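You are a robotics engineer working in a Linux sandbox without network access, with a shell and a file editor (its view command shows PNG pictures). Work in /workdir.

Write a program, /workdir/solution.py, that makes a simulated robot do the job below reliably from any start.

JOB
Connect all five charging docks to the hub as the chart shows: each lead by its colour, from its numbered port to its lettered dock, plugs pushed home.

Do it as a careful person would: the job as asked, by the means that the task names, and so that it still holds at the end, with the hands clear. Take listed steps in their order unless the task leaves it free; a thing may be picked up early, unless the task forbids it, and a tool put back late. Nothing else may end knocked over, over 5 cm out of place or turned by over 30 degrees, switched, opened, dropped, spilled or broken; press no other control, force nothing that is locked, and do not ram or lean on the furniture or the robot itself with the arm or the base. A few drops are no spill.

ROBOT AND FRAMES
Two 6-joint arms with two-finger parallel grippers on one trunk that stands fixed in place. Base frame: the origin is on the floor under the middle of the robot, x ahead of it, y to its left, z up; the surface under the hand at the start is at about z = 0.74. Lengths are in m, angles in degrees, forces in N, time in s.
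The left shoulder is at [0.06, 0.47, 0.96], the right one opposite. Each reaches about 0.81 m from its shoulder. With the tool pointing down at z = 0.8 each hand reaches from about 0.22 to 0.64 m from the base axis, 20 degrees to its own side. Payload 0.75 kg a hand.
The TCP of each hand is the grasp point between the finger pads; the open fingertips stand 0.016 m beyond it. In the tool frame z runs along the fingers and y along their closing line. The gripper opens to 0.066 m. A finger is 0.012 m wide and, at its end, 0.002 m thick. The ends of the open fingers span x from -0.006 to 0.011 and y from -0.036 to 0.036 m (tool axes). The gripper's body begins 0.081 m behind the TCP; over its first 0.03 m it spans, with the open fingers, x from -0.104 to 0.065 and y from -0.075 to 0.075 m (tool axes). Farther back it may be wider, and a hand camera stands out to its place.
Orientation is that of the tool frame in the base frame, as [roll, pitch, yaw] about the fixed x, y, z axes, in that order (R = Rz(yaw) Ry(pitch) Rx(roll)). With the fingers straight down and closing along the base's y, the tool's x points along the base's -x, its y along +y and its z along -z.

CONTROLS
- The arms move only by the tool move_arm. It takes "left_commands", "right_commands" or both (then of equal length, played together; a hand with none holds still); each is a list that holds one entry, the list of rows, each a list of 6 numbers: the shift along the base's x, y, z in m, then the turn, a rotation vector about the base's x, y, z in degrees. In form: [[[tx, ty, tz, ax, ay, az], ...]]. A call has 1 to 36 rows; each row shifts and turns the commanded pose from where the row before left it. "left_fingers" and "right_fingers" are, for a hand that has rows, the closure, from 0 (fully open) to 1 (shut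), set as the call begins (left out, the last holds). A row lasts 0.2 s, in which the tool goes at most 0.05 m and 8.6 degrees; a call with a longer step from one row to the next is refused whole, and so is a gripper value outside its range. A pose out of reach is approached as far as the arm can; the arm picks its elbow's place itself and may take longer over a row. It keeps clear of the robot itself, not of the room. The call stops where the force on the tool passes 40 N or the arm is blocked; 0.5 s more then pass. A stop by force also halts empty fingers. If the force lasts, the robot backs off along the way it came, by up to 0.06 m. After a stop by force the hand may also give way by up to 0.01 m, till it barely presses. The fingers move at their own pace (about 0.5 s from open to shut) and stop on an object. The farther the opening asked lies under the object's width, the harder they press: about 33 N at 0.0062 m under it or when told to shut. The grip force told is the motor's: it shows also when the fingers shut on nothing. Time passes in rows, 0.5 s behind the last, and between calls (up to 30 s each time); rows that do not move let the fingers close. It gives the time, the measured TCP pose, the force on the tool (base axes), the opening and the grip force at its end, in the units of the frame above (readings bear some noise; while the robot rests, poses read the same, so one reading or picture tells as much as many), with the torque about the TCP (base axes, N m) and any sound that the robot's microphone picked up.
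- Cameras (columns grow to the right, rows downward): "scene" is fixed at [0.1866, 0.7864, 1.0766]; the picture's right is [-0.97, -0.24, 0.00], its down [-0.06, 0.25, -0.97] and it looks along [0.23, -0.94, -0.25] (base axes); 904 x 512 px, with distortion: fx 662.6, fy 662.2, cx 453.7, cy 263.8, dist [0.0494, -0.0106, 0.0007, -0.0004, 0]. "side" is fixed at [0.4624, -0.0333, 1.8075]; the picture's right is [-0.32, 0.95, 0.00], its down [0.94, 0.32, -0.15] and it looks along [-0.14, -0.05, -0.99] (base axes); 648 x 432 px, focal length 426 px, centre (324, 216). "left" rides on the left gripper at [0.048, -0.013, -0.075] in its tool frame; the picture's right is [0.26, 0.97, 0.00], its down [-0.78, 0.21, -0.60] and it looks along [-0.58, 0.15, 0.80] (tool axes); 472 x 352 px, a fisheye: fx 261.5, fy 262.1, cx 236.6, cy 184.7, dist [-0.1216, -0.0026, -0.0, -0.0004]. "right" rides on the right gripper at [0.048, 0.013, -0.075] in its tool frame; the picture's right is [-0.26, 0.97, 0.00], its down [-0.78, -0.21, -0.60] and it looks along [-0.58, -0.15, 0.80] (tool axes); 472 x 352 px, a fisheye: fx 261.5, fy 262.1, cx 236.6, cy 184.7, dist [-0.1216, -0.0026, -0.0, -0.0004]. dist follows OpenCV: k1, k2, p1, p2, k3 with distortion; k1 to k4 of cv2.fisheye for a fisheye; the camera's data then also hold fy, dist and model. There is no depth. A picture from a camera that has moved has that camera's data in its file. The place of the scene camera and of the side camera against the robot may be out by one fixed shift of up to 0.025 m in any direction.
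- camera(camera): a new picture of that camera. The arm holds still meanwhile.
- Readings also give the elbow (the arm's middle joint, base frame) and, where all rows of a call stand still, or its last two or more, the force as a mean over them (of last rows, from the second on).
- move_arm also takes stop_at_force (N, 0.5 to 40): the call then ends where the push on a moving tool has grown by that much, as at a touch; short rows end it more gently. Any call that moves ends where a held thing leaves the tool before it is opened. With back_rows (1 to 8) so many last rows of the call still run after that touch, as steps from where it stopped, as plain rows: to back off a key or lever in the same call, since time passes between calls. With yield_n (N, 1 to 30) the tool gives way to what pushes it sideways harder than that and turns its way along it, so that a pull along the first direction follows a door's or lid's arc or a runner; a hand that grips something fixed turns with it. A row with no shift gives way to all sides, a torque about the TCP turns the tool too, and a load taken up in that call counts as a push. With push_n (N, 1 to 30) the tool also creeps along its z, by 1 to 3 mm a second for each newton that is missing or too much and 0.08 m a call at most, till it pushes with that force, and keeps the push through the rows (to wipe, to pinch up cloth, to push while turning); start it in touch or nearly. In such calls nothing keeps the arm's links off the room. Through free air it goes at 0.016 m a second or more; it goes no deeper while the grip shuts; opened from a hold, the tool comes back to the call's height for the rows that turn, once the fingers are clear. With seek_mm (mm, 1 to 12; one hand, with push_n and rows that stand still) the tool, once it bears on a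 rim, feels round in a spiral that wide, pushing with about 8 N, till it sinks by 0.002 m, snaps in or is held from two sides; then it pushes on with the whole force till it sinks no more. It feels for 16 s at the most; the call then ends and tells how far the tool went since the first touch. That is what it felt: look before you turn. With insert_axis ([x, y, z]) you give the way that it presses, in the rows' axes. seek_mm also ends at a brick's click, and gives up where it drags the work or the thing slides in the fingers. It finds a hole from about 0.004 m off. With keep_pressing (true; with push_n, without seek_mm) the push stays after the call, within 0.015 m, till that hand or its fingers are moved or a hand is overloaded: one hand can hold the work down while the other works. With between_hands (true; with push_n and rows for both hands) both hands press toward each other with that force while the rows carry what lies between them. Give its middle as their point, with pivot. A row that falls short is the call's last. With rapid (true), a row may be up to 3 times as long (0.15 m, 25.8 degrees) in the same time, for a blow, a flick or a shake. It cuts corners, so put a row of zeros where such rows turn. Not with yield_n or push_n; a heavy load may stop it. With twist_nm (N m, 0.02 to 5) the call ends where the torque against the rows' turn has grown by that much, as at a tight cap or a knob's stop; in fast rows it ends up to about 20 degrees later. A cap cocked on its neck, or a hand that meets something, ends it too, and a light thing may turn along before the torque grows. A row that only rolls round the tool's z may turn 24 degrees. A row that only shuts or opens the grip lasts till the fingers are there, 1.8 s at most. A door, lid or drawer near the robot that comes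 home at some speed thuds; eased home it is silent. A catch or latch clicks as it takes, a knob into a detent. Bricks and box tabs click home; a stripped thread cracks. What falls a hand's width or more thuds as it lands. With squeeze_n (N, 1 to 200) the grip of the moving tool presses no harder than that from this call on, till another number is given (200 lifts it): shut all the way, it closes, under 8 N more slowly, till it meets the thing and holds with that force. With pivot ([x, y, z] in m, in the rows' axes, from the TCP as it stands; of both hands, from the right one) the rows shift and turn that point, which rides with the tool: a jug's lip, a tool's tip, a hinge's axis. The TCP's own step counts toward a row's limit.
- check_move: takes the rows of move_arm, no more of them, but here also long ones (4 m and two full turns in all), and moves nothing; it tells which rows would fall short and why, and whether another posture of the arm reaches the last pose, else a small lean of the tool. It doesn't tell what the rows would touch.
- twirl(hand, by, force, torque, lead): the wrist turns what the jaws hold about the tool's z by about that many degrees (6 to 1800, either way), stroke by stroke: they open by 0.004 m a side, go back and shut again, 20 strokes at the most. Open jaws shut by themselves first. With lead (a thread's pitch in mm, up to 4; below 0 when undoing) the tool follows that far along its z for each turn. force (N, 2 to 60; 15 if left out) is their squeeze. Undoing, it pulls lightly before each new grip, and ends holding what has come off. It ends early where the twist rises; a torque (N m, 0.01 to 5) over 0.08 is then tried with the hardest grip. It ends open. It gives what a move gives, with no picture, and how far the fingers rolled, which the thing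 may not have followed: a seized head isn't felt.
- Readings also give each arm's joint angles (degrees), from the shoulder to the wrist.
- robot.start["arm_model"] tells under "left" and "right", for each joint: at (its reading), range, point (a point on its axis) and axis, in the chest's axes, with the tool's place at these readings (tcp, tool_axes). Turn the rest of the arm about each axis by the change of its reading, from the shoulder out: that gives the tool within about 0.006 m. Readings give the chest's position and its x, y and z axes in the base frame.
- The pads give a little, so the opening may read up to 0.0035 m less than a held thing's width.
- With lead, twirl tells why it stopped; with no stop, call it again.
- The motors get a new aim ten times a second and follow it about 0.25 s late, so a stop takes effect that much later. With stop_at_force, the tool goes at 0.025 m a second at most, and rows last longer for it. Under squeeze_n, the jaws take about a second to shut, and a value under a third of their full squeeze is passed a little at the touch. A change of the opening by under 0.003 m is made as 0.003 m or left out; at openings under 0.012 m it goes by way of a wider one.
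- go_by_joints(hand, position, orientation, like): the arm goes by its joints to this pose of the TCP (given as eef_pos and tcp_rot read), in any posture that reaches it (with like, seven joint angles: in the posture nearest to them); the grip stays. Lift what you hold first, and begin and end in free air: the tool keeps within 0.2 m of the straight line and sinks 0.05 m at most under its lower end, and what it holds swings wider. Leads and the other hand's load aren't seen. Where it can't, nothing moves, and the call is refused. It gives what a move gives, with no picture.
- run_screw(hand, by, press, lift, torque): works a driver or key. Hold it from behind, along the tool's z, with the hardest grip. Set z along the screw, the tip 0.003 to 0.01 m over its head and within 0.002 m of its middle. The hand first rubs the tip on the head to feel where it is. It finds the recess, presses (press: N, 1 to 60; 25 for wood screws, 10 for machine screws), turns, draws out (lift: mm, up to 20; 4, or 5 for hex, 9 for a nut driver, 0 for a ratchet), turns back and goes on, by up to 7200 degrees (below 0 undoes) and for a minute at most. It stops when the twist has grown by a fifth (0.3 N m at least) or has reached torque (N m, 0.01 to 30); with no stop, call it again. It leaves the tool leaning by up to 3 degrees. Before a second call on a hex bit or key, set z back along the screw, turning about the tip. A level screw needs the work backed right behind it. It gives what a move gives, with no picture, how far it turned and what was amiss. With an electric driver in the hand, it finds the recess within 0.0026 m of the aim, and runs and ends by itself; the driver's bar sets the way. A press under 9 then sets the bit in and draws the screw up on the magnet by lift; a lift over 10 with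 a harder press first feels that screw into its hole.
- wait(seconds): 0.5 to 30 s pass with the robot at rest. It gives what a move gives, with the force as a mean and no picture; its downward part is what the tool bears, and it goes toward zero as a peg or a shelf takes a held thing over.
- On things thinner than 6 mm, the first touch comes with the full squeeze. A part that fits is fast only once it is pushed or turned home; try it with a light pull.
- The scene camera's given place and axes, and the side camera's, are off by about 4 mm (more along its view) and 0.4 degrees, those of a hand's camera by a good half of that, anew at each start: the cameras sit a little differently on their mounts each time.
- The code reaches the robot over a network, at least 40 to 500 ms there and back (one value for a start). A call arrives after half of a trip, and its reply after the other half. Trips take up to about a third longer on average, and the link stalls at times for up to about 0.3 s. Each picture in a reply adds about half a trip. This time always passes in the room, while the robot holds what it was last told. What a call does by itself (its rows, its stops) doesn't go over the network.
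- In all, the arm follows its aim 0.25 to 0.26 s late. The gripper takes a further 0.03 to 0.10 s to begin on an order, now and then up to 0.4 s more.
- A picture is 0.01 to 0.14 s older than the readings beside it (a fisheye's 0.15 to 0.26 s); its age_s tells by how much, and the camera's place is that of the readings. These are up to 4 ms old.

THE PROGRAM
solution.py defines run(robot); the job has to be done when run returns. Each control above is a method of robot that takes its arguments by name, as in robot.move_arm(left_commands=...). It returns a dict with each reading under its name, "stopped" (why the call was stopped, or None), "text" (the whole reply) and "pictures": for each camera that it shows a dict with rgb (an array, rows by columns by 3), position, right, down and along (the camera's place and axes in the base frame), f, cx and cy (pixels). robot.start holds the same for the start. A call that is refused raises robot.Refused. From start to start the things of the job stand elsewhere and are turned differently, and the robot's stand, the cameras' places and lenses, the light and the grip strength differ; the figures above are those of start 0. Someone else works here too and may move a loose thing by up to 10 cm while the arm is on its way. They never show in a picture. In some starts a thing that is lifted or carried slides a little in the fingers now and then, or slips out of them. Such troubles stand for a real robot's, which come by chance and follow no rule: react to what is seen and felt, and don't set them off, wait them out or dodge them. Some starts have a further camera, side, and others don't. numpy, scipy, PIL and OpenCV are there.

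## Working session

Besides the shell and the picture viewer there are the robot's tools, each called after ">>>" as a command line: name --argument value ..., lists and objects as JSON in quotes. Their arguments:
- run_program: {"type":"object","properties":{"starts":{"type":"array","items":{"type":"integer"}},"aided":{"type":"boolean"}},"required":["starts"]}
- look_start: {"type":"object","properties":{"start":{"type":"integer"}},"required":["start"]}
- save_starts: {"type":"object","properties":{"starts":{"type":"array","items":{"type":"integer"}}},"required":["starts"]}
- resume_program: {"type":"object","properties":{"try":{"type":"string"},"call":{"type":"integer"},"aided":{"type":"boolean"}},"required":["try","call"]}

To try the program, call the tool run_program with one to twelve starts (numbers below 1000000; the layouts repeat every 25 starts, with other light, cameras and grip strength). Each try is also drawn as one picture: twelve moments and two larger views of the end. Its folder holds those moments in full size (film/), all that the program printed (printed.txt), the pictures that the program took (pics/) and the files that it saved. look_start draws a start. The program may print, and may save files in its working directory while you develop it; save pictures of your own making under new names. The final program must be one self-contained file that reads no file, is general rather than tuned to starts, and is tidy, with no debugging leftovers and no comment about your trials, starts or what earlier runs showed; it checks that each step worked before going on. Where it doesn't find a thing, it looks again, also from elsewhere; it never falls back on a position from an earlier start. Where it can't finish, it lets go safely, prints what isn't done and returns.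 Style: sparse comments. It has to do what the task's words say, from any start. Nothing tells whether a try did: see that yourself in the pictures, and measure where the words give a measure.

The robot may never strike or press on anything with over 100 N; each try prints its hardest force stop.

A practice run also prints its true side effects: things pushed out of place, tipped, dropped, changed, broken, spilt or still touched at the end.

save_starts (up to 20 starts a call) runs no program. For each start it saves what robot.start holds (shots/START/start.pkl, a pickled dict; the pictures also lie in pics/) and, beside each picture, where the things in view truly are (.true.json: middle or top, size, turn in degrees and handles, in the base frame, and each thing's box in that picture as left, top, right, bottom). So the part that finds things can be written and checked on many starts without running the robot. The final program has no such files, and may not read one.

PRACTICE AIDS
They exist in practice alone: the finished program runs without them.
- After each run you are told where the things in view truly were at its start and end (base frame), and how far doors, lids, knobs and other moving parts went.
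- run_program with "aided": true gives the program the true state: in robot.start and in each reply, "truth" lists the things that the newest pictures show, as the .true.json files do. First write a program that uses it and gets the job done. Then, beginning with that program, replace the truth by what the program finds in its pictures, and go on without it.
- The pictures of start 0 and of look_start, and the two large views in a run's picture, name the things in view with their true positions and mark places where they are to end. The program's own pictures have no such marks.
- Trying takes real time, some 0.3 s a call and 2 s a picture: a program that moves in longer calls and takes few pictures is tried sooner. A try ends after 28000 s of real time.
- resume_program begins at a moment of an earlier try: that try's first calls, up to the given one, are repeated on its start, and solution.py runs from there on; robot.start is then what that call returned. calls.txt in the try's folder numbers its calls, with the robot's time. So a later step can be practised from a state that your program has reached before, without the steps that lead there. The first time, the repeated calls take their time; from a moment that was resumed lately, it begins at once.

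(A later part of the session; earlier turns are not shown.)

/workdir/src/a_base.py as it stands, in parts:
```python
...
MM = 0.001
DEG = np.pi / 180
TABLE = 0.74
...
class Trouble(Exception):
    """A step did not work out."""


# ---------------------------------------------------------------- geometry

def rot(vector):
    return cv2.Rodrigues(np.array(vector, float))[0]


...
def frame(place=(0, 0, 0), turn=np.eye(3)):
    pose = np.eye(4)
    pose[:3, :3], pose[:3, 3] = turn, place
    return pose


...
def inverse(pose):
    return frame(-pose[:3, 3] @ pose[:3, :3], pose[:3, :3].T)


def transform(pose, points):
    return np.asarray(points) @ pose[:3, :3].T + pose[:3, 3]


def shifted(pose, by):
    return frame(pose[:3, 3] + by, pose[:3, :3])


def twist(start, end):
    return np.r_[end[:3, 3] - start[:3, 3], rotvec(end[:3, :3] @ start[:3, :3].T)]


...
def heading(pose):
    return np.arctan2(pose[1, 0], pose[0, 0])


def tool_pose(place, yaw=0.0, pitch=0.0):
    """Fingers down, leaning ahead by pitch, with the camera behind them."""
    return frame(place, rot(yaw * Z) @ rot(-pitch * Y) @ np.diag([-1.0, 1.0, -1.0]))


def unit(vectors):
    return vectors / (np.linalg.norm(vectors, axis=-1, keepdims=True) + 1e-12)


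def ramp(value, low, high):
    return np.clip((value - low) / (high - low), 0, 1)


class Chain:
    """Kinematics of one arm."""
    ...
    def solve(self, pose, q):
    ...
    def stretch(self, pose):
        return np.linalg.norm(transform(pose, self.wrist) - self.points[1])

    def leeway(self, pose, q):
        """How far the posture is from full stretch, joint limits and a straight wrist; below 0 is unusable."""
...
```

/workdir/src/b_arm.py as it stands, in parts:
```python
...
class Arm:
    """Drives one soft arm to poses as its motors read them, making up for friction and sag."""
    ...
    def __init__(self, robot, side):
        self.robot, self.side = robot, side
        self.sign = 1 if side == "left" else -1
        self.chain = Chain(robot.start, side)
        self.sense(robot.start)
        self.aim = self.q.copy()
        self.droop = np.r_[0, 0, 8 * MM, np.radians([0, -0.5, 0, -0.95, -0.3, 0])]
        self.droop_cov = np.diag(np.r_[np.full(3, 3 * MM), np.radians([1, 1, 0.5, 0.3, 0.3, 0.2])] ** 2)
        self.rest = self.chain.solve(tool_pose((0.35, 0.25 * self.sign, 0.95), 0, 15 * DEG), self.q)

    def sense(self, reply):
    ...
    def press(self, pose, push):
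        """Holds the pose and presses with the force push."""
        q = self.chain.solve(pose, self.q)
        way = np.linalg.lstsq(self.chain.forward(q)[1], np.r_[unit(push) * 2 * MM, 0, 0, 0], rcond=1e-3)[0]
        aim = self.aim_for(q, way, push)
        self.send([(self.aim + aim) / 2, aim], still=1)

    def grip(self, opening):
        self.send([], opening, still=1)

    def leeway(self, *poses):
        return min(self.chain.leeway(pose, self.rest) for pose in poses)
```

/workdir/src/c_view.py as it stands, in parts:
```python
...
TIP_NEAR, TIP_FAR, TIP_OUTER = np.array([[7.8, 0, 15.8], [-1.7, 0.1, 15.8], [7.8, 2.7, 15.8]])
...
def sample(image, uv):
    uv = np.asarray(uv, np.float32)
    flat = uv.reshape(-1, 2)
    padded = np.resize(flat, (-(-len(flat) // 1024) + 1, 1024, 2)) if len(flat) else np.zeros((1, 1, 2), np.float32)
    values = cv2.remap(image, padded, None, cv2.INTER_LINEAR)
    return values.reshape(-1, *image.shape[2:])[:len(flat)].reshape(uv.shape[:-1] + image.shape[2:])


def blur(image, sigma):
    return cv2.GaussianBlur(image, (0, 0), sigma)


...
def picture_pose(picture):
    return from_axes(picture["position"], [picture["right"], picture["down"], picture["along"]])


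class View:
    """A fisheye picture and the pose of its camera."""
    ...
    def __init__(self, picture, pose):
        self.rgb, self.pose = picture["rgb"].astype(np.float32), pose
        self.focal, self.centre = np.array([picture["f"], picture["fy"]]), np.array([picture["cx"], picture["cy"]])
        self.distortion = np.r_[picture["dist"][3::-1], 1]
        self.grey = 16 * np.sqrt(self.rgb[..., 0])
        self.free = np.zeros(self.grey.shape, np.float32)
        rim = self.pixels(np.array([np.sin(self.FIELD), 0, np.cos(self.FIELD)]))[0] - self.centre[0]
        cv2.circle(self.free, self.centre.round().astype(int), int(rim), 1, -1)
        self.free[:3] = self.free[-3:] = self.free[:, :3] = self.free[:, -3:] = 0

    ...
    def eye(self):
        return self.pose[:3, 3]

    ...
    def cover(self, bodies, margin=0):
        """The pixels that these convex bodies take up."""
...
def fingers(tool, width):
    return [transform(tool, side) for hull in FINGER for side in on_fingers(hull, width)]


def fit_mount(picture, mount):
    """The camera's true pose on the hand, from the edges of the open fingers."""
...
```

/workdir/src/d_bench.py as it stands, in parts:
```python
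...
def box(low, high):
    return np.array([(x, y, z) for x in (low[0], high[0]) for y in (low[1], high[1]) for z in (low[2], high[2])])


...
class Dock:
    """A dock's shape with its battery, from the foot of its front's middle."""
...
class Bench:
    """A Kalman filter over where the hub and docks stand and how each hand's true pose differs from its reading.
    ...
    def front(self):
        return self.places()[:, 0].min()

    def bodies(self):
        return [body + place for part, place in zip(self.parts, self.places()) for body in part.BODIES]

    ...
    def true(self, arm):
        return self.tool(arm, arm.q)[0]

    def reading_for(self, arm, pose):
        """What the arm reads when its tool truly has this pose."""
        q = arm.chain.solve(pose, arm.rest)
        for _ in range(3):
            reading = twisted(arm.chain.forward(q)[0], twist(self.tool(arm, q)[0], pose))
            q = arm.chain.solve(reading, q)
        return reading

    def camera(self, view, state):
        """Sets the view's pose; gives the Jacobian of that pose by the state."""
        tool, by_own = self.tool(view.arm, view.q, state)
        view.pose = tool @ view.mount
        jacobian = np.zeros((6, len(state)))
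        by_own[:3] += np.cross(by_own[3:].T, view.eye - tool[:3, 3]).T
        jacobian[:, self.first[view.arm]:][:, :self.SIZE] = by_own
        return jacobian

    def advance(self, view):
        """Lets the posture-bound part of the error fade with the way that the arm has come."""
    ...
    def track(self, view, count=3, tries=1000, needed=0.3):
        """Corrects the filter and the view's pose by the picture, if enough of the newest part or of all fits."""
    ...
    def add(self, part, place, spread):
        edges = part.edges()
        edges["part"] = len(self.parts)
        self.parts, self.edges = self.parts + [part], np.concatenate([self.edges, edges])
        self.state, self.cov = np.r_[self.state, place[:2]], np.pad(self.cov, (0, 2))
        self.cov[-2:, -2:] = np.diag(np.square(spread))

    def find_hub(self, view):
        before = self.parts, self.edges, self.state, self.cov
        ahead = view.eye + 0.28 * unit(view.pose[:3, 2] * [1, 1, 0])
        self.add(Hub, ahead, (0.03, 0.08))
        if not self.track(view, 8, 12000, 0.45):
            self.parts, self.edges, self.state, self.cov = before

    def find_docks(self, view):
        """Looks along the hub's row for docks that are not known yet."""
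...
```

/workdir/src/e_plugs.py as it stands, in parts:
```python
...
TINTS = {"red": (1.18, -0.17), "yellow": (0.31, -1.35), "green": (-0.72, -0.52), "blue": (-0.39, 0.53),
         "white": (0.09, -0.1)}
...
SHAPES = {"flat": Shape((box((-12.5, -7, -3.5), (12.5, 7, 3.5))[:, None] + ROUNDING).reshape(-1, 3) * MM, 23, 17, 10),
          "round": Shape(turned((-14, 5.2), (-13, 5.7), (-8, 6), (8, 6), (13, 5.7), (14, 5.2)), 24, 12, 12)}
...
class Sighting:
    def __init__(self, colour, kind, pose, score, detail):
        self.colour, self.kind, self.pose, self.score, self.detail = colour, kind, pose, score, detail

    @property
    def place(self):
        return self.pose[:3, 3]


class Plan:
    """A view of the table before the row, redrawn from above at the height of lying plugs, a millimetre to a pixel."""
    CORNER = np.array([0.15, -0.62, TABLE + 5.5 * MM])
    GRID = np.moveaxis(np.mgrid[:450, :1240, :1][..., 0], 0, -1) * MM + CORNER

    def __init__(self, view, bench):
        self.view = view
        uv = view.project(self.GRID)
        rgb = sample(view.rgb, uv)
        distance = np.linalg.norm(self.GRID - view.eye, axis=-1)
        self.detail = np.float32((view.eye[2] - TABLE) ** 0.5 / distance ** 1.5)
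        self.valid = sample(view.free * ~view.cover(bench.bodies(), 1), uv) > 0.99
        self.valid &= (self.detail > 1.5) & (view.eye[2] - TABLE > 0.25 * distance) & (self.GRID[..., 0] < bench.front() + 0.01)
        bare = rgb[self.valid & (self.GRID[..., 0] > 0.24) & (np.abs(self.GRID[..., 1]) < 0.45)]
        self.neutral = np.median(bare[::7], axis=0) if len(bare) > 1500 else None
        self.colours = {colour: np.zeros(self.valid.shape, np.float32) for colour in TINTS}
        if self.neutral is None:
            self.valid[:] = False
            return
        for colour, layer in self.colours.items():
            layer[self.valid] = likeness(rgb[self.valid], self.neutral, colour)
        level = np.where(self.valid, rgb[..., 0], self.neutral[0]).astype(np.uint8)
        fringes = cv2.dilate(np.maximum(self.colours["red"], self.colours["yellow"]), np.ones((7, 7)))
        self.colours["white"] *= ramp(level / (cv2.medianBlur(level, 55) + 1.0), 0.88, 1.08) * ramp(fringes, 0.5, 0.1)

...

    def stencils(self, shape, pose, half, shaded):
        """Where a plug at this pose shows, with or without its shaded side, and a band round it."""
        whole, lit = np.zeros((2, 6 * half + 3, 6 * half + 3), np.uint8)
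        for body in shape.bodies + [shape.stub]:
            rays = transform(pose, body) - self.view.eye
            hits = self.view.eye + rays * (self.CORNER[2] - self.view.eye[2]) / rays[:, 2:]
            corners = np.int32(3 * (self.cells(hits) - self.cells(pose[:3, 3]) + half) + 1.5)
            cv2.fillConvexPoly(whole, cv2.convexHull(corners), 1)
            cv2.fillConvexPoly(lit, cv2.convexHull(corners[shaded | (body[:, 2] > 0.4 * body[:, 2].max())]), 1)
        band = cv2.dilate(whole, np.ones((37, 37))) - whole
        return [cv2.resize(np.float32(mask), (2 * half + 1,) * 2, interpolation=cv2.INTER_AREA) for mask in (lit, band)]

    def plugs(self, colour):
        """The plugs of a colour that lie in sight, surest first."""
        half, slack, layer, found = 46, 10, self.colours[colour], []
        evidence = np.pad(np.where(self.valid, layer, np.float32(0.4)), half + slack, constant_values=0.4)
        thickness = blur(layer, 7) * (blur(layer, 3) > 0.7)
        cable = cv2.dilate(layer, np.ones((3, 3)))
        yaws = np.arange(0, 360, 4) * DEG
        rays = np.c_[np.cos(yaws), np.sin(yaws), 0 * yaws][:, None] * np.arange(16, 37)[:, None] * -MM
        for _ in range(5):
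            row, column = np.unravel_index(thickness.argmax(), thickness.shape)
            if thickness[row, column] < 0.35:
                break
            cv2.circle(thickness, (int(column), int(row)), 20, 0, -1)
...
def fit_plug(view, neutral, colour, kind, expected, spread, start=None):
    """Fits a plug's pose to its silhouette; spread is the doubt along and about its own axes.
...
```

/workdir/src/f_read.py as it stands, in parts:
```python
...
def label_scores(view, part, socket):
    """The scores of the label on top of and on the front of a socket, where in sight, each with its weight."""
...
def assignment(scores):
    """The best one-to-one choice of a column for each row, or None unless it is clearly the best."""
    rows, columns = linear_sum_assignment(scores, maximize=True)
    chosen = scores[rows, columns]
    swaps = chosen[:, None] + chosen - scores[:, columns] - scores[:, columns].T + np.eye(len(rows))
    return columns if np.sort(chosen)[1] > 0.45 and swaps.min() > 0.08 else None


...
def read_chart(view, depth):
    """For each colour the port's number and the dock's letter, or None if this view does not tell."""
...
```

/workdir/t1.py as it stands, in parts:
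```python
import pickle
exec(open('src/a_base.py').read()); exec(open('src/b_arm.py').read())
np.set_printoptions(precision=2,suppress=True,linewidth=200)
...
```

```bash
cd /workdir; python3 - <<'E'
s=open('src/b_arm.py').read()
s=s.replace('''        self.sense(robot.start)
        self.aim = self.q.copy()
''','''        self.sense(robot.start)
        self.aim = self.q.copy()
        self.nominal = self.mount = inverse(self.pose) @ picture_pose(robot.start["pictures"][side])
''')
s=s.replace('''    def leeway(self, *poses):
        return min(self.chain.leeway(pose, self.rest) for pose in poses)
''','''    def picture(self):
        return self.robot.camera(camera=self.side)["pictures"][self.side]

    def view(self):
        """A new picture with the joint angles it belongs to; the fingers are masked."""
        picture = self.picture()
        view = View(picture, self.mount)
        self.pose = picture_pose(picture) @ inverse(self.nominal)
        self.q = self.chain.solve(self.pose, self.q)
        view.arm, view.q = self, self.q
        view.free[view.cover(fingers(np.eye(4), self.width), 3)] = 0
        return view
''')
open('src/b_arm.py','w').write(s)
s=open('src/d_bench.py').read()
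s=s.replace("tool @ view.mount","tool @ view.arm.mount")
open('src/d_bench.py','w').write(s)
s=open('src/c_view.py').read()
s=s.replace('''        self.grey = 16''','''        self.arm, self.q, self.tracked, self.fit = None, None, False, 0
        self.grey = 16''')
open('src/c_view.py','w').write(s)
s=open('src/e_plugs.py').read()
s=s.replace('''    def __init__(self, view, bench):
        self.view = view''','''    def __init__(self, view, front, standing):
        self.view = view''').replace("view.cover(bench.bodies(), 1)","view.cover(standing, 1)").replace("bench.front() + 0.01","front + 0.01")
s=s.replace('''        evidence = np.pad(np.where(self.valid, layer, np.float32(0.4)), half + slack, constant_values=0.4)
''','''        hidden = np.max([~self.valid] + [other for other in self.colours.values() if other is not layer], axis=0)
        evidence = np.pad(np.maximum(layer, 0.4 * hidden), half + slack, constant_values=0.4)
''')
s=s.replace('''    @property
    def place(self):
        return self.pose[:3, 3]
''','''    @property
    def place(self):
        return self.pose[:3, 3]

    @property
    def trust(self):
        return (self.score - 0.45) * min(self.detail, 5)
''')
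s=s.replace('''    def stencils(self''','''    def overlooks(self, sighting):
        """Whether a plug would show here at least as well as it did."""
        ring = transform(sighting.pose, box((-36, -12, 0), (20, 12, 0)) * MM)
        return self.at(self.valid, ring).min() > 0.99 and self.at(self.detail, sighting.place) > min(3.5, sighting.detail)

    def stencils(self''')
open('src/e_plugs.py','w').write(s)
E
cat > src/g_place.py <<'E'


# ---------------------------------------------------------------- what is where

TRAVEL = 8.6 * MM


class Plug:
    def __init__(self, colour, kind):
        self.colour, self.kind, self.shape = colour, kind, SHAPES[kind]
        self.partner = self.part = self.offset = self.label = self.seen = None
        self.home, self.failures = False, 0

    def __str__(self):
        return f"the {self.colour} lead's {self.kind} plug"


def hull_points(corners, count):
    """Points along all lines between the corners."""
    shares = np.linspace(0, 1, count)[:, None]
    return np.concatenate([a + shares * (b - a) for k, a in enumerate(corners) for b in corners[:k]])


class Workplace:
    """Keeps track of the hub, the docks, the plugs and the cables, and moves the arms between them."""
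    CRUISE = 0.815
    BODY = hull_points(box((-104, -75, -111), (65, 75, -81)) * MM, 16)

    def __init__(self, robot):
        self.arms = [Arm(robot, side) for side in ("left", "right")]
        self.bench = Bench(self.arms)
        self.plugs = [Plug(colour, kind) for colour in TINTS for kind in SHAPES]
        for index, plug in enumerate(self.plugs):
            plug.partner = self.plugs[index ^ 1]
        self.cables = {colour: np.zeros(Plan.GRID.shape[:2], np.float32) for colour in TINTS}
        self.neutral, self.unseen, self.parked = {}, set(self.arms), set()

    def socket(self, plug):
        return self.bench.places()[plug.part] + plug.offset

    def seated(self, plug, depth=TRAVEL):
        """The plug's pose with its tip that deep in its socket."""
        return frame(self.socket(plug) + depth * X - plug.shape.tip)

    def standing(self):
        return self.bench.bodies() + [transform(self.seated(plug), body) for plug in self.plugs if plug.home
                                      for body in plug.shape.bodies]

    def clearance(self, tool, width):
        """The hand's distance from the hub, the docks, the plugs in them and the chart behind."""
        points = np.concatenate([transform(tool, self.BODY)] + [hull_points(side, 8) for side in fingers(tool, width)[:2]])
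        outside = [np.maximum(np.maximum(body.min(0) - points, points - body.max(0)), 0) for body in self.standing()]
        return min(np.linalg.norm(outside, axis=2).min(), self.bench.front() + 0.11 - points[:, 0].max())

    def reaches(self, arm, *poses):
        """Whether the arm can truly take these poses, without its wrist winding past its end."""
        return all(arm.chain.stretch(pose) < Chain.REACH + 0.02 and arm.sign * heading(pose @ rot4(np.pi * Z)) < 105 * DEG
                   and arm.chain.leeway(self.bench.reading_for(arm, pose), arm.rest) > 0 for pose in poses)

    def move(self, arm, *poses, **options):
        self.parked.discard(arm)
        arm.move(*[self.bench.reading_for(arm, pose) for pose in poses], **options)

    def travel(self, arm, pose, opening=None):
        """Goes to a pose over everything that lies on the table, with the other arm out of the way."""
        for other in self.arms:
            if other is not arm and other not in self.parked:
                self.park(other)
        self.fly(arm, pose, opening)

    def fly(self, arm, pose, opening=None):
        now, way = self.bench.true(arm), []
        change = twist(now, pose)
        if np.linalg.norm(change[:2]) > 0.03 or np.linalg.norm(change[3:]) > 15 * DEG:
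            way = [shifted(end, (min(0, self.bench.front() - 0.06 - end[0, 3]) if self.bench.parts else 0, 0,
                                 max(0, self.CRUISE - end[2, 3]))) for end in (now, pose)]
            if np.linalg.norm(change[3:]) > 100 * DEG:
                way.insert(1, tool_pose((way[0][:3, 3] + way[1][:3, 3]) / 2, 0, 20 * DEG))
            way = [end for end in way if min(np.linalg.norm(twist(end, other)[:3]) for other in (now, pose)) > 3 * MM]
        self.move(arm, *way, pose, opening=opening, still=1)

    def park(self, arm):
        self.fly(arm, tool_pose((0.33, 0.38 * arm.sign, 0.98), 0, 5 * DEG), Arm.OPEN)
        self.parked.add(arm)

    def look(self, arm, held=None):
        """A picture that corrects the hand's pose; held is what hides part of it, in the tool's frame."""
        view = arm.view()
        self.bench.advance(view)
        free = view.free
        if held:
            view.free = free * ~view.cover([transform(self.bench.true(arm), body) for body in held], 3)
        if not self.bench.parts:
            self.bench.find_hub(view)
        else:
            self.bench.track(view, tries=4000 if arm in self.unseen else 1000)
        if view.tracked:
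            self.unseen.discard(arm)
        view.free = free
        keep(self, view)  # dev
        return view

    def chart_table(self, view, held=None):
        """Notes the cables that a view shows, and gives its plan."""
        plan = Plan(view, self.bench.front(), self.standing())
        if plan.neutral is not None:
            self.neutral[view.arm] = plan.neutral
        clear = plan.valid & (plan.detail > 2.2)
        for colour, layer in plan.colours.items():
            if colour != held:
                self.cables[colour][clear] = layer[clear]
        return plan

    def note_plugs(self, plan):
        for colour in TINTS:
            loose = [plug for plug in self.plugs if plug.colour == colour and not plug.home]
            known = plan.plugs(colour) if loose else []
            for old in [plug.seen for plug in loose if plug.seen]:
                same = [new for new in known if np.linalg.norm(new.place - old.place) < 0.02]
                if same and same[0].trust < 0.7 * old.trust and not plan.overlooks(old):
                    known[known.index(same[0])] = old
                elif not same and not plan.overlooks(old):
                    known.append(Sighting(colour, old.kind, old.pose, old.score, 0.97 * old.detail))
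            for plug in loose:
                plug.seen = None
            for sighting in sorted(known, key=lambda s: -s.trust)[:len(loose)]:
                plug = min((plug for plug in loose if not plug.seen), key=lambda plug: plug.kind != sighting.kind)
                plug.seen = sighting

    def scan(self, arm, pose, opening=None):
        self.travel(arm, pose, opening)
        view = self.look(arm)
        plan = self.chart_table(view)
        self.note_plugs(plan)
        return plan

    def clutter(self, plug, lying, low, high):
        """Square millimetres of other leads in a patch beside or under a lying plug."""
        points = transform(lying, np.mgrid[low[0]:high[0], low[1]:high[1], :1].reshape(3, -1).T * MM)
        cells = Plan.cells(points)
        return np.max([sample(layer, cells) for colour, layer in self.cables.items() if colour != plug.colour], axis=0).sum()

    def survey(self):
        """Finds the hub and the docks, reads their labels and the chart, and gives each plug its socket."""
        for arm in self.arms:
            self.park(arm)
            arm.mount = fit_mount(arm.picture(), arm.nominal)
        labels, chart, views = {}, None, []
        for ahead, aside, rise in ((0, 0, 0), (0.03, 0.06, -0.03), (-0.02, -0.05, 0.02), (0.05, 0.12, -0.05)):
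            for arm in self.arms:
                for x, y, z, pitch in ((0.33, 0.38, 0.93, 22), (0.33, 0.06, 0.93, 35), (0.38, 0.05, 0.95, 70),
                                       (0.33, 0.2, 0.93, 25), (0.31, 0.03, 0.93, 20), (0.33, 0.38, 0.93, 20))[1:]:
                    if pitch > 60 and (chart or not self.bench.parts):
                        continue
                    self.travel(arm, tool_pose((x + ahead, (y + aside) * arm.sign, z + rise), 0, pitch * DEG))
                    view = self.look(arm)
                    if pitch > 60:
                        chart = read_chart(view, self.bench.front() + 0.135)
                    elif view.tracked:
                        self.bench.find_docks(view)
                        self.note_labels(view, labels)
                    if pitch < 60 and arm not in self.unseen:
                        self.note_plugs(self.chart_table(view))
            sockets = self.name_sockets(labels)
            if chart and sockets:
                for plug in self.plugs:
                    plug.label = chart[plug.colour][plug.kind == Dock.KIND]
                    plug.part, plug.offset = sockets[plug.label]
                return
        raise Trouble("the hub, the docks and the chart could not all be made out")

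    def note_labels(self, view, labels):
        for index, (part, place) in enumerate(zip(self.bench.parts, self.bench.places())):
            for number, socket in enumerate(part.SOCKETS):
                labels.setdefault((index, number), []).extend(label_scores(view, part, place + socket))

    def name_sockets(self, labels):
        """For each label its part and the socket's place on that; None while that is in doubt."""
        sockets = {}
        for part in (Hub, Dock):
            keys = [key for key, seen in labels.items() if seen and self.bench.parts[key[0]] is part]
            if len(keys) < len(part.LABELS):
                return None
            names = assignment(np.array([np.average([s for s, _ in labels[key]], 0, [w for _, w in labels[key]]) for key in keys]))
            if names is None:
                return None
            sockets.update({part.LABELS[name]: (index, part.SOCKETS[number]) for (index, number), name in zip(keys, names)})
        return sockets
E
python3 - <<'E'
s=open('/workdir/src/g_place.py').read()
s=s.replace("((0.33, 0.38, 0.93, 22), (0.33, 0.06, 0.93, 35), (0.38, 0.05, 0.95, 70),\n                                       (0.33, 0.2, 0.93, 25), (0.31, 0.03, 0.93, 20), (0.33, 0.38, 0.93, 20))[1:]:","((0.33, 0.06, 0.93, 35), (0.38, 0.05, 0.95, 70), (0.31, 0.05, 0.93, 20),\n                                       (0.33, 0.22, 0.93, 25), (0.33, 0.38, 0.93, 20)):")
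s=s.replace("labels, chart, views = {}, None, []","labels, chart = {}, None")
s=s.replace("heading(pose @ rot4(np.pi * Z))","facing(pose)")
open('/workdir/src/g_place.py','w').write(s)
s=open('/workdir/src/a_base.py').read()
s=s.replace('''def unit(vectors)''','''def facing(tool):
    return np.arctan2(-tool[0, 1], tool[1, 1])


def unit(vectors)''')
open('/workdir/src/a_base.py','w').write(s)
E
cat > src/h_hand.py <<'E'


# ---------------------------------------------------------------- handling one plug

PAD = np.array([3.5, 0, 10]) * MM


def grasp_pose(shape, lying, pitch):
    """The tool's pose with the pads on the middle of a lying plug and the fingertips just over the table."""
    tool = tool_pose((0, 0, 0), heading(lying), pitch)
    pad, corner = transform(tool, [PAD, TIP_NEAR * MM])
    return shifted(tool, lying[:3, 3] - (pad[0], pad[1], corner[2] + shape.lift - 0.7 * MM))


def backed(tool, back, up):
    yaw = facing(tool)
    return shifted(tool, (-back * np.cos(yaw), -back * np.sin(yaw), up))


class Errand:
    """One arm takes one plug from the table, and plugs it in or lays it down elsewhere."""
    HOVER = 0.025, 0.06
    MARGIN = 15 * MM

    def __init__(self, work, arm, plug, pitch):
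        self.work, self.arm, self.plug, self.pitch = work, arm, plug, pitch
        self.bench, self.shape = work.bench, plug.shape
        self.grasp = None

    def can_take(self, lying):
        tool = grasp_pose(self.shape, lying, self.pitch)
        return (self.work.reaches(self.arm, tool, backed(tool, *self.HOVER))
                and min(self.work.clearance(backed(tool, back, up), self.shape.width + self.MARGIN)
                        for back, up in ((0, 0), (0, 0.02), self.HOVER)) > 2 * MM)

    def can_insert(self):
        return self.work.reaches(self.arm, *[grasp_pose(self.shape, self.work.seated(self.plug, depth), self.pitch)
                                             for depth in (TRAVEL + 4 * MM, -0.03)])

    def locate(self, tool):
        """Looks at the lying plug from the given pose and gives its pose."""
        before, opening = self.plug.seen, self.shape.width + self.MARGIN
        plan = self.work.scan(self.arm, tool, opening)
        seen = self.plug.seen
        if not seen or np.linalg.norm(seen.place - before.place) > 0.025:
            raise Moved(f"{self.plug} is not where it was")
        if seen.detail < 3.5 or seen.pose is before.pose:
            self.plug.seen = None
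            raise Trouble(f"{self.plug} does not show from close by")
        spread = [3 * MM, 3 * MM, 1.5 * MM, 2 * DEG, 2 * DEG, 6 * DEG]
        pose, share = fit_plug(plan.view, plan.neutral, self.plug.colour, self.plug.kind, seen.pose, spread)
        note("  locate", seen.kind, f"score {seen.score:.2f} det {seen.detail:.1f} share {share:.2f} fit {plan.view.fit:.2f}", pose[:3, 3] * 1000, heading(pose) / DEG, "moved", (pose[:3, 3] - before.place) * 1000)  # dev
        mark(plan.view, self.plug, pose)  # dev
        return pose if share > 0.4 else seen.pose

    def take(self):
        lying = self.plug.seen.pose
        for back, up in (self.HOVER, (0, 0.018)):
            if not self.can_take(lying):
                raise Moved(f"{self.plug} has to be taken another way")
            lying = self.locate(backed(grasp_pose(self.shape, lying, self.pitch), back, up))
        tool = grasp_pose(self.shape, lying, self.pitch)
        self.work.move(self.arm, shifted(tool, 6 * MM * Z), step=0.008)
        self.work.move(self.arm, tool, step=0.004, free=False)
        expected = inverse(self.bench.true(self.arm)) @ lying
        note("  down err", twist(tool, self.bench.true(self.arm))[:3] * 1000, "force", self.arm.force, "clutter", self.work.clutter(self.plug, lying, (-9, -18), (9, 18)))  # dev
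        self.arm.grip(0)
        self.plug.seen = None
        note("  width", self.arm.width * 1000)  # dev
        if not self.holds():
            raise Trouble(f"the grip on {self.plug} is not right")
        self.grasp = inverse(tool) @ lying
        self.grasp[[0, 2], 3] = expected[[0, 2], 3]
        self.work.move(self.arm, backed(tool, 0.004, 0.012), backed(tool, 0.02, 0.045), step=0.02, still=1)
        self.inspect()

    def holds(self):
        return abs(self.arm.width - (self.shape.width - 1.2 * MM)) < 1.4 * MM

    def inspect(self):
        """Finds by a picture how the plug sits between the fingers."""
        if not self.holds():
            raise Trouble(f"{self.plug} has slipped from the fingers")
        view = self.work.look(self.arm, [transform(self.grasp, body) for body in self.shape.bodies + [self.shape.stub]])
        tool, neutral = self.bench.true(self.arm), self.work.neutral[self.arm]
        spread = [2 * MM, 0.4 * MM, 1 * MM, 1 * DEG, 3 * DEG, 1.5 * DEG]
        pose, share = fit_plug(view, neutral, self.plug.colour, self.plug.kind, tool @ self.grasp, spread)
        change = twist(np.eye(4), inverse(tool @ self.grasp) @ pose)
        note("  inspect", f"share {share:.2f} fit {view.fit:.2f}", change[:3] * 1000, change[3:] / DEG, "width", self.arm.width * 1000)  # dev
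        mark(view, self.plug, pose)  # dev
        if share < 0.3:
            raise Trouble(f"{self.plug} does not show between the fingers")
        self.grasp = inverse(tool) @ pose
        return view

    def tool_for(self, pose):
        """The tool's pose that gives the held plug this place and direction."""
        tool = pose @ inverse(self.grasp)
        if self.plug.kind == "round":
            tool = pose @ frame(turn=rot(-np.arcsin(tool[2, 1]) * X)) @ inverse(self.grasp)
        return tool

    def tip(self, q=None):
        """Where the held plug's tip is from the mouth of its socket."""
        tool = self.bench.tool(self.arm, self.arm.q if q is None else q)[0]
        return transform(tool @ self.grasp, self.shape.tip) - self.work.socket(self.plug)

    def at(self, depth, aside=np.zeros(3)):
        return self.tool_for(shifted(self.work.seated(self.plug, depth), aside))

    def next_aim(self, misses):
        """The likeliest place of the socket, given where the tip has met the housing instead."""
        grid = np.mgrid[:1, -6:6.1:0.25, -6:6.1:0.25].reshape(3, -1).T * MM
        belief = (1 + ((grid[:, 1:] / (1.0 * MM, 1.3 * MM)) ** 2).sum(1) / 4) ** -3
        for q in misses:
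            belief *= 1 - 0.95 * ramp(np.linalg.norm((grid - self.tip(q))[:, 1:], axis=1), 1.6 * MM, 0.8 * MM)
        return grid[blur(belief.reshape(49, 49), 3).argmax()]

    def push_in(self, aside):
        """Presses ahead, gently until the tip has entered; tells whether the plug went home."""
        push = 5
        for _ in range(20):
            before = self.tip()
            entered = before[0] > 3.5 * MM
            pose = self.bench.reading_for(self.arm, self.at(before[0], before * (0, 1, 1) if entered else aside))
            ahead = self.bench.reading_for(self.arm, self.at(before[0] + 5 * MM, aside))
            way = unit(ahead[:3, 3] - self.bench.reading_for(self.arm, self.at(before[0], aside))[:3, 3])
            self.arm.press(pose, push * way)
            note("    push", push, self.tip() * 1000, self.arm.force, "SNAP" * self.arm.snapped, self.arm.stopped or "")  # dev
            if self.arm.snapped:
                return True
            if self.arm.stopped or not self.holds() or self.tip()[0] > TRAVEL + 6 * MM:
                return False
            if self.tip()[0] - before[0] < 0.5 * MM:
                push += 4
                if push > (30 if entered else 10):
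                    return False
        return False

    def insert(self):
        self.work.travel(self.arm, self.at(-0.03, 5 * MM * Z))
        self.inspect()
        misses = []
        for _ in range(10):
            aside = self.next_aim(misses)
            self.work.move(self.arm, self.at(-0.012, aside), step=0.01, still=1)
            self.inspect()
            aside = self.next_aim(misses)
            for depth in (-10, -8, -6, -4, -2.5):
                self.work.move(self.arm, self.at(depth * MM, aside))
            note("   aim", aside * 1000, "tip", self.tip() * 1000)  # dev
            for depth in (-1, 1):
                self.work.move(self.arm, self.at(depth * MM, aside), free=False)
            if self.push_in(aside):
                self.work.move(self.arm, shifted(self.bench.true(self.arm), -0.3 * MM * X), free=False)
                note("   home", self.tip() * 1000, self.arm.force)  # dev
                self.plug.home = True
                self.let_go(9 * MM)
                return
            misses.append(self.arm.q)
            self.work.move(self.arm, self.at(-0.005, self.tip() * (0, 1, 1)), step=0.004, free=False)
        raise Trouble(f"{self.plug} does not go into its socket")

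    def let_go(self, margin):
        self.arm.grip(self.shape.width + margin)
        tool = self.bench.true(self.arm)
        self.work.move(self.arm, backed(tool, 0.004, 0.016), backed(tool, 0.015, 0.035), step=0.012, free=False)
        self.grasp = None

    def lay(self, lying):
        tool = self.tool_for(lying)
        self.work.travel(self.arm, shifted(tool, 0.03 * Z))
        self.inspect()
        tool = self.tool_for(lying)
        lowest = min(transform(tool, TIP_NEAR * MM)[2], lying[2, 3] - self.shape.lift)
        self.work.move(self.arm, shifted(tool, (TABLE + MM - lowest) * Z), step=0.01, free=False)
        self.let_go(self.MARGIN)
        self.plug.seen = Sighting(self.plug.colour, self.plug.kind, lying, 0.7, 2.5)
E
cat > src/i_job.py <<'E'


# ---------------------------------------------------------------- the job

class Job(Workplace):
    PITCHES = np.radians([22, 28, 34, 40, 15])

    def errands(self, plug, lying):
        arms = sorted(self.arms, key=lambda arm: -arm.sign * (lying[1, 3] + self.socket(plug)[1]))
        return [Errand(self, arm, plug, pitch) for pitch in self.PITCHES for arm in arms]

    def direct(self, plug, lying):
        """The errand that takes a plug from this pose straight into its socket, if there is one."""
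        return next((errand for errand in self.errands(plug, lying) if errand.can_insert() and errand.can_take(lying)), None)

    def anchor(self, plug):
        """Where a plug is, if that is known."""
        return self.seated(plug)[:3, 3] if plug.home else plug.seen.place if plug.seen else None

    def drag(self, plug, place):
        """How far the lead's other end is pulled when this one goes to the place."""
        other = self.anchor(plug.partner)
        return 0 if other is None else max(0, np.linalg.norm(place - other) - 0.31)

    def detour(self, plug):
        """An errand and a free spot to lay the plug on, from which it can be plugged in."""
        spots = []
        for x, y in np.mgrid[0.3:0.45:0.015, -0.4:0.401:0.0125].reshape(2, -1).T:
            spot = plug.shape.lying(x, y, 0)
            way = np.linalg.norm(spot[:3, 3] - plug.seen.place)
            if way < 0.5 and not (plug.partner.home and self.drag(plug, spot[:3, 3])):
                cost = (self.clutter(plug, spot, (-16, -20), (24, 20)) / 40 + self.clutter(plug, spot, (-70, -8), (-16, 8)) / 200
                        + 40 * self.drag(plug, spot[:3, 3]) + 3 * way + 8 * abs(x - 0.38))
                other = self.anchor(plug.partner)
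                spots.append((cost + (10 if other is not None and np.linalg.norm(other - spot[:3, 3]) < 0.05 else 0), x, y))
        takers = [errand for errand in self.errands(plug, plug.seen.pose) if errand.can_take(plug.seen.pose)]
        for _, x, y in sorted(spots):
            spot = plug.shape.lying(x, y, 0)
            giver = next((errand for errand in takers if errand.can_take(spot)), None)
            if giver and all(self.direct(plug, shifted(spot, by * Y)) for by in (0.015, -0.015)):
                return giver, spot
        return None, None

    def burden(self, plug):
        """What speaks against handling this plug next."""
        socket = self.socket(plug)
        covered = sum(ramp(other.seen.place[0] - socket[0], -0.14, -0.07) * ramp(abs(other.seen.place[1] - socket[1]), 0.06, 0.03)
                      for other in self.plugs if other is not plug and other.seen and not other.home)
        return (3 * plug.failures + self.clutter(plug, plug.seen.pose, (-9, -18), (9, 18)) / 15 + 2 * covered
                + 30 * self.drag(plug, socket) - 4 * ramp(plug.seen.place[0] - socket[0], -0.2, 0) - 0.5 * plug.partner.home)

    def search(self, turn):
        """Looks over the whole table for plugs."""
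        x, z = ((0.33, 0.92), (0.27, 0.9), (0.39, 0.88))[turn % 3]
        for arm in sorted(self.arms, key=lambda arm: arm in self.parked):
            for y in (0.04, 0.17, 0.3, 0.43):
                self.scan(arm, tool_pose((x, y * arm.sign, z), 0, 20 * DEG), Arm.OPEN)
                if all(plug.home or plug.seen for plug in self.plugs):
                    return

    def handle(self, plug):
        errand, spot = self.direct(plug, plug.seen.pose), None
        if not errand:
            errand, spot = self.detour(plug)
        if not errand:
            raise Trouble(f"{plug} is out of reach")
        note(plug, plug.label, errand.arm.side, round(errand.pitch / DEG), "from", plug.seen.place * 1000, round(heading(plug.seen.pose) / DEG), "via", None if spot is None else spot[:3, 3] * 1000)  # dev
        try:
            errand.take()
            if spot is None:
                errand.insert()
            else:
                errand.lay(spot)
        except Moved:
            raise
        except Trouble:
            self.recover(errand)
            raise

    def recover(self, errand):
        """Puts down whatever is in the hand, before the row, and opens."""
        arm = errand.arm
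        tool = self.bench.true(arm)
        if arm.width < errand.shape.width + 6 * MM:
            if arm.width > 3 * MM and tool[2, 3] > TABLE + 0.025:
                self.move(arm, shifted(tool, min(0, self.bench.front() - 0.1 - tool[0, 3]) * X), step=0.01, free=False)
                tool = self.bench.true(arm)
                self.move(arm, shifted(tool, (TABLE + 3 * MM - transform(tool, TIP_NEAR * MM)[2]) * Z), step=0.012, free=False)
            errand.let_go(Errand.MARGIN)
        self.scan(arm, shifted(tool, (-0.03, 0, 0.86 - tool[2, 3])))

    def connect(self):
        searches = 0
        for _ in range(60):
            loose = [plug for plug in self.plugs if not plug.home and plug.failures < 6]
            if not loose:
                return
            known = [plug for plug in loose if plug.seen]
            if not known:
                if searches > 5:
                    return
                self.search(searches)
                searches += 1
                continue
            plug = min(known, key=self.burden)
            try:
                self.handle(plug)
            except Moved as trouble:
                print(trouble)
                plug.failures += 0.2
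            except Trouble as trouble:
                print(trouble)
                plug.failures += 1


def run(robot):
    job = Job(robot)
    try:
        job.survey()
        job.connect()
    except Trouble as trouble:
        print(trouble)
    for arm in job.arms:
        job.park(arm)
    for plug in job.plugs:
        if not plug.home:
            print(f"not done: {plug} is not plugged in")
E
python3 - <<'E'
s=open('/workdir/src/a_base.py').read()
s=s.replace('''    """A step did not work out."""
''','''    """A step did not work out."""


class Moved(Trouble):
    """A plug no longer lies as it did when the step was planned."""
''')
open('/workdir/src/a_base.py','w').write(s)
E
cat > dev.py <<'E'


import pickle, time, traceback
np.set_printoptions(precision=1, suppress=True, linewidth=200)
DEV = dict(views=[], calls=0, time=0)


def note(*words):
    print(*[round(w, 1) if isinstance(w, float) else w for w in words], flush=True)


def keep(work, view):
    view.index = len(DEV["views"])
    print(f"      [view {view.index} call {DEV['calls']} t {DEV['time']:.0f} {view.arm.side} fit {view.fit:.2f}]")
    DEV["views"].append(dict(pic=DEV["pic"], truth=DEV["truth"], side=view.arm.side, q=view.q, pose=view.pose, mount=view.arm.mount,
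                             width=view.arm.width, tracked=view.tracked, state=work.bench.state.copy(), cov=work.bench.cov.astype(np.float32),
                             places=work.bench.places(), marks=[], home=[(p.colour, p.kind) for p in work.plugs if p.home],
                             seen={(p.colour, p.kind): p.seen.pose for p in work.plugs if p.seen}, neutral=work.neutral.get(view.arm)))


def mark(view, plug, pose):
    DEV["views"][view.index]["marks"].append((plug.colour, plug.kind, pose))


class Spy:
    def __init__(self, robot):
        self.robot, self.start, self.Refused = robot, robot.start, robot.Refused

    def camera(self, camera):
        reply = self.robot.camera(camera=camera)
        DEV["pic"], DEV["truth"] = reply["pictures"][camera], reply.get("truth")
        DEV["calls"] += 1
        return reply

    def move_arm(self, **options):
        reply = self.robot.move_arm(**options)
        DEV["calls"] += 1
        DEV["time"] = reply.get("time", 0)
        for line in reply["text"].splitlines():
            if "heard" in line and "snap" not in line:
                print("      !!", line)
        return reply


plain_run = run


def run(robot):
    try:
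        plain_run(Spy(robot))
    except Exception:
        traceback.print_exc()
        print(traceback.format_exc())
    start = {k: v for k, v in robot.start.items()}
    pickle.dump(dict(views=DEV["views"], start=start), open("log.pkl", "wb"))
    print("calls", DEV["calls"], "time", DEV["time"], "cpu", time.process_time())
E
cat > build.py <<'E'
import glob,sys
s=''.join(open(f).read() for f in sorted(glob.glob('/workdir/src/[a-z]_*.py')))
if 'final' in sys.argv: s=''.join(l for l in s.splitlines(True) if not l.rstrip().endswith('# dev'))
else: s+=open('/workdir/dev.py').read()
open('/workdir/solution.py','w').write(s); compile(s,'solution.py','exec'); print(len(s.splitlines()),'lines')
E
python3 build.py; python3 - <<'E'
import os; os.chdir('/workdir')
exec(open('solution.py').read())
for yaw in (-100,0,30,170): print(facing(tool_pose((0,0,0),yaw*DEG,0.4))/DEG)
E
```

```text
1503 lines
-100.0
-0.0
29.999999999999996
170.0
```

```bash
cd /workdir; python3 - <<'E'
s=open('src/g_place.py').read()
s=s.replace("BODY = hull_points(box((-104, -75, -111), (65, 75, -81)) * MM, 16)","BODY = np.mgrid[-104:66:13, -75:76:12.5, -81:-112:-30].reshape(3, -1).T * MM")
open('src/g_place.py','w').write(s)
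E
python3 build.py
```

```text
1503 lines
```

>>> run_program --starts '[3,12]' --aided true

```text
start 3: the program ran to its end; ended at 1554 s after 1022 calls; force stops 0; side effects: none; picture: runs/012_start3/film.png
truly, at the start (base frame, m): red lead middle [0.259, 0.095, 0.743]; red flat plug middle [0.384, 0.104, 0.745], turned -106.0 degrees; red round plug middle [0.357, 0.019, 0.746], turned -108.0 degrees; blue lead middle [0.346, -0.32, 0.744]; blue flat plug middle [0.472, -0.34, 0.745], turned -120.0 degrees; blue round plug middle [0.424, -0.414, 0.746], turned -122.0 degrees; yellow lead middle [0.357, 0.081, 0.742]; yellow flat plug middle [0.475, 0.104, 0.745], turned -104.0 degrees; yellow round plug middle [0.468, 0.014, 0.746], turned -100.0 degrees; green lead middle [0.36, 0.344, 0.742]; green flat plug middle [0.482, 0.375, 0.745], turned -97.0 degrees; green round plug middle [0.471, 0.286, 0.746], turned -97.0 degrees; white lead middle [0.34, -0.256, 0.742]; white flat plug middle [0.437, -0.175, 0.745], turned -72.0 degrees; white round plug middle [0.465, -0.261, 0.746], turned -73.0 degrees; docked battery middle [0.572, -0.175, 0.805], turned -90.0 degrees
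truly, at the end (base frame, m): red lead middle [0.432, 0.128, 0.762]; red flat plug middle [0.51, 0.031, 0.774], turned -90.0 degrees; red round plug middle [0.511, 0.25, 0.774], turned -90.0 degrees; blue lead middle [0.408, 0.213, 0.768]; blue flat plug middle [0.458, 0.125, 0.752], turned -153.0 degrees; blue round plug middle [0.511, 0.16, 0.774], turned -91.0 degrees; yellow lead middle [0.418, 0.051, 0.755]; yellow flat plug middle [0.512, 0.044, 0.748], turned 137.0 degrees; yellow round plug middle [0.39, -0.08, 0.747], turned -152.0 degrees; green lead middle [0.456, -0.15, 0.775]; green flat plug middle [0.51, -0.006, 0.774], turned -88.0 degrees; green round plug middle [0.51, -0.264, 0.774], turned 89.0 degrees; white lead middle [0.383, -0.122, 0.747]; white flat plug middle [0.51, -0.077, 0.774], turned -90.0 degrees; white round plug middle [0.457, -0.254, 0.746], turned -134.0 degrees; docked battery middle [0.572, -0.355, 0.805], turned -90.0 degrees
1. ] [-12.9   0.7   1.1]  
      [view 158 call 959 t 1462 left fit 0.55]
  inspect share 0.58 fit 0.55 [ 0.1  0.  -0.1] [0.  0.1 0.1] width 10.7
   aim [ 0.  -0.5  1.5] tip [-1.8 -0.4  0.9]
    push 5 [3.2 0.1 1.9] [-4.7  0.3  1.5]  
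    push 5 [ 3.7 -0.6  2.6] [-8.6  1.1  1.1]  
    push 9 [ 3.9 -0.8  2.2] [-12.8   1.3  -1.4]  
    push 13 [ 4.1 -1.   2. ] [-15.1   0.6  -1. ]  
    push 17 [ 4.3 -1.2  2. ] [-19.6   1.6   0.3]  
    push 21 [ 5.2 -1.6  2.5] [-23.9   2.7   1.2]  
    push 21 [ 5.6 -1.7  2.9] [-25.    2.9   3. ]  
    push 25 [ 6.9 -1.8  4. ] [-26.4   1.8   0.2]  
    push 25 [ 8.8 -1.7  5.3] [-29.1   3.2   1.1]  
    push 25 [17.4 -0.8 11.5] [-21.2  -0.5  -2.7]  
      [view 159 call 979 t 1490 left fit 0.54]
  inspect share 0.11 fit 0.54 [ 2.6 -0.1  0.9] [ 0.  -1.4 -0.2] width 10.7
      [view 160 call 985 t 1500 left fit 0.52]
the red lead's round plug does not show between the fingers
the red lead's round plug A left 22 from [428. 257. 746.] 5 via None
      [view 161 call 987 t 1503 left fit 0.41]
  locate round score 0.80 det 5.9 share 0.85 fit 0.41 [426.6 257.1 746.6] 5.4 moved [-1.4  0.1  0.6]
      [view 162 call 989 t 1505 left fit 0.47]
  locate round score 0.80 det 8.4 share 0.74 fit 0.47 [426.1 257.1 747. ] 4.8 moved [-1.9  0.1  1. ]
  down err [-0.2 -0.1  0. ] force [-1.4  0.6  2.4] clutter 5.7171726
  width 10.7
      [view 163 call 994 t 1512 left fit 0.59]
  inspect share 0.81 fit 0.59 [ 2.4 -0.  -0.6] [-0.   4.6  0.8] width 10.7
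      [view 164 call 996 t 1515 left fit 0.57]
  inspect share 0.84 fit 0.57 [ 0.5 -0.  -0.1] [0.  1.  0.5] width 10.7
      [view 165 call 998 t 1517 left fit 0.55]
  inspect share 0.84 fit 0.55 [-0. -0. -0.] [ 0.  -0.1  0.1] width 10.7
   aim [0. 0. 0.] tip [-2.3  1.3  0.9]
    push 5 [2.7 1.5 0.8] [-4.9  1.5  0.1]  
    push 5 [2.9 1.2 0.1] [-9.   2.4 -0.1]  
    push 9 [ 3.6  0.8 -0.3] [-10.3   0.7  -0.9]  
    push 9 [ 3.7  0.7 -0.4] [-12.5   1.7  -0.3]  
    push 13 [ 5.1  0.1 -1.2] [-11.3   1.1  -2.7]  
    push 13 [ 6.7 -0.1 -1.3] [-13.6   2.2  -2.9]  
    push 13 [ 7.3 -0.  -1.3] [-17.6   3.5  -0.6]  
    push 13 [ 7.3 -0.  -1.2] [-18.    3.7   0.4]  
    push 17 [ 7.9 -0.1 -1.4] [-16.7   1.4  -1.3]  
    push 17 [ 8.3 -0.3 -1.5] [-20.8   3.4  -1.3]  
    push 21 [ 8.6 -0.4 -1.6] [-21.8   1.8  -3.9]  
    push 25 [12.5 -0.6  0.9] [-22.5   1.3  -4.6] SNAP 
   home [11.9  0.9  1.5] [0.1 0.6 1.7]
not done: the white lead's round plug is not plugged in
calls 1022 time 1553.8 cpu 105.664597939

start 12: the program ran to its end; ended at 2118 s after 1506 calls; force stops 2, the hardest at 40 N; side effects: none; picture: runs/012_start12/film.png
truly, at the start (base frame, m): red lead middle [0.257, 0.182, 0.743]; red flat plug middle [0.372, 0.227, 0.745], turned -92.0 degrees; red round plug middle [0.374, 0.121, 0.746], turned -98.0 degrees; blue lead middle [0.29, -0.289, 0.742]; blue flat plug middle [0.409, -0.249, 0.745], turned -92.0 degrees; blue round plug middle [0.405, -0.339, 0.746], turned -92.0 degrees; yellow lead middle [0.348, 0.11, 0.742]; yellow flat plug middle [0.435, 0.198, 0.745], turned -70.0 degrees; yellow round plug middle [0.474, 0.117, 0.746], turned -67.0 degrees; green lead middle [0.327, 0.439, 0.742]; green flat plug middle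 [0.452, 0.443, 0.745], turned -109.0 degrees; green round plug middle [0.423, 0.358, 0.746], turned -109.0 degrees; white lead middle [0.338, -0.047, 0.742]; white flat plug middle [0.463, -0.039, 0.745], turned -107.0 degrees; white round plug middle [0.437, -0.125, 0.746], turned -107.0 degrees; docked battery middle [0.572, -0.075, 0.805], turned -90.0 degrees
truly, at the end (base frame, m): red lead middle [0.365, 0.332, 0.771]; red flat plug middle [0.387, 0.229, 0.748], turned 89.0 degrees; red round plug middle [0.511, 0.35, 0.774], turned -91.0 degrees; blue lead middle [0.462, 0.155, 0.763]; blue flat plug middle [0.442, 0.008, 0.749], turned -27.0 degrees; blue round plug middle [0.511, 0.26, 0.774], turned 90.0 degrees; yellow lead middle [0.418, -0.068, 0.772]; yellow flat plug middle [0.456, 0.087, 0.749], turned 180.0 degrees; yellow round plug middle [0.514, -0.12, 0.746], turned -83.0 degrees; green lead middle [0.476, -0.057, 0.773]; green flat plug middle [0.507, 0.094, 0.774], turned -86.0 degrees; green round plug middle [0.511, -0.165, 0.774], turned 91.0 degrees; white lead middle [0.418, -0.118, 0.755]; white flat plug middle [0.51, 0.023, 0.773], turned -89.0 degrees; white round plug middle [0.511, -0.255, 0.775], turned -89.0 degrees; docked battery middle [0.572, 0.35, 0.805], turned -90.0 degrees
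 fit 0.36]
      [view 200 call 1426 t 1967 right fit 0.51]
      [view 201 call 1428 t 1971 right fit 0.53]
      [view 202 call 1430 t 1974 right fit 0.57]
      [view 203 call 1432 t 1977 right fit 0.42]
      [view 204 call 1434 t 1982 right fit 0.58]
      [view 205 call 1436 t 1985 right fit 0.53]
      [view 206 call 1438 t 1988 right fit 0.50]
      [view 207 call 1440 t 1991 right fit -inf]
      [view 208 call 1443 t 1998 left fit 0.56]
      [view 209 call 1445 t 2001 left fit 0.52]
      [view 210 call 1447 t 2005 left fit 0.41]
      [view 211 call 1449 t 2008 left fit 0.26]
      [view 212 call 1451 t 2013 left fit 0.51]
      [view 213 call 1453 t 2016 left fit 0.57]
      [view 214 call 1455 t 2020 left fit 0.42]
      [view 215 call 1457 t 2023 left fit 0.42]
      [view 216 call 1460 t 2030 right fit 0.56]
      [view 217 call 1462 t 2033 right fit 0.56]
      [view 218 call 1464 t 2037 right fit 0.50]
      [view 219 call 1466 t 2040 right fit 0.34]
      [view 220 call 1468 t 2045 right fit 0.49]
      [view 221 call 1470 t 2048 right fit 0.52]
      [view 222 call 1472 t 2052 right fit 0.60]
      [view 223 call 1474 t 2055 right fit 0.38]
      [view 224 call 1477 t 2061 left fit 0.56]
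      [view 225 call 1479 t 2064 left fit 0.48]
      [view 226 call 1481 t 2068 left fit 0.44]
      [view 227 call 1483 t 2071 left fit 0.38]
the blue lead's flat plug is out of reach
the blue lead's flat plug is out of reach
the blue lead's flat plug is out of reach
the blue lead's flat plug is out of reach
      [view 228 call 1485 t 2078 left fit 0.55]
      [view 229 call 1487 t 2081 left fit 0.51]
      [view 230 call 1489 t 2084 left fit 0.44]
      [view 231 call 1491 t 2087 left fit 0.27]
      [view 232 call 1494 t 2094 right fit 0.56]
      [view 233 call 1496 t 2097 right fit 0.52]
      [view 234 call 1498 t 2100 right fit 0.44]
      [view 235 call 1500 t 2103 right fit -inf]
      [view 236 call 1502 t 2108 right fit 0.58]
      [view 237 call 1504 t 2112 right fit 0.57]
the green lead's flat plug is out of reach
the green lead's flat plug is out of reach
the green lead's flat plug is out of reach
the green lead's flat plug is out of reach
the green lead's flat plug is out of reach
not done: the red lead's flat plug is not plugged in
not done: the yellow lead's round plug is not plugged in
not done: the green lead's flat plug is not plugged in
not done: the blue lead's flat plug is not plugged in
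calls 1506 time 2117.8 cpu 156.419578441
```

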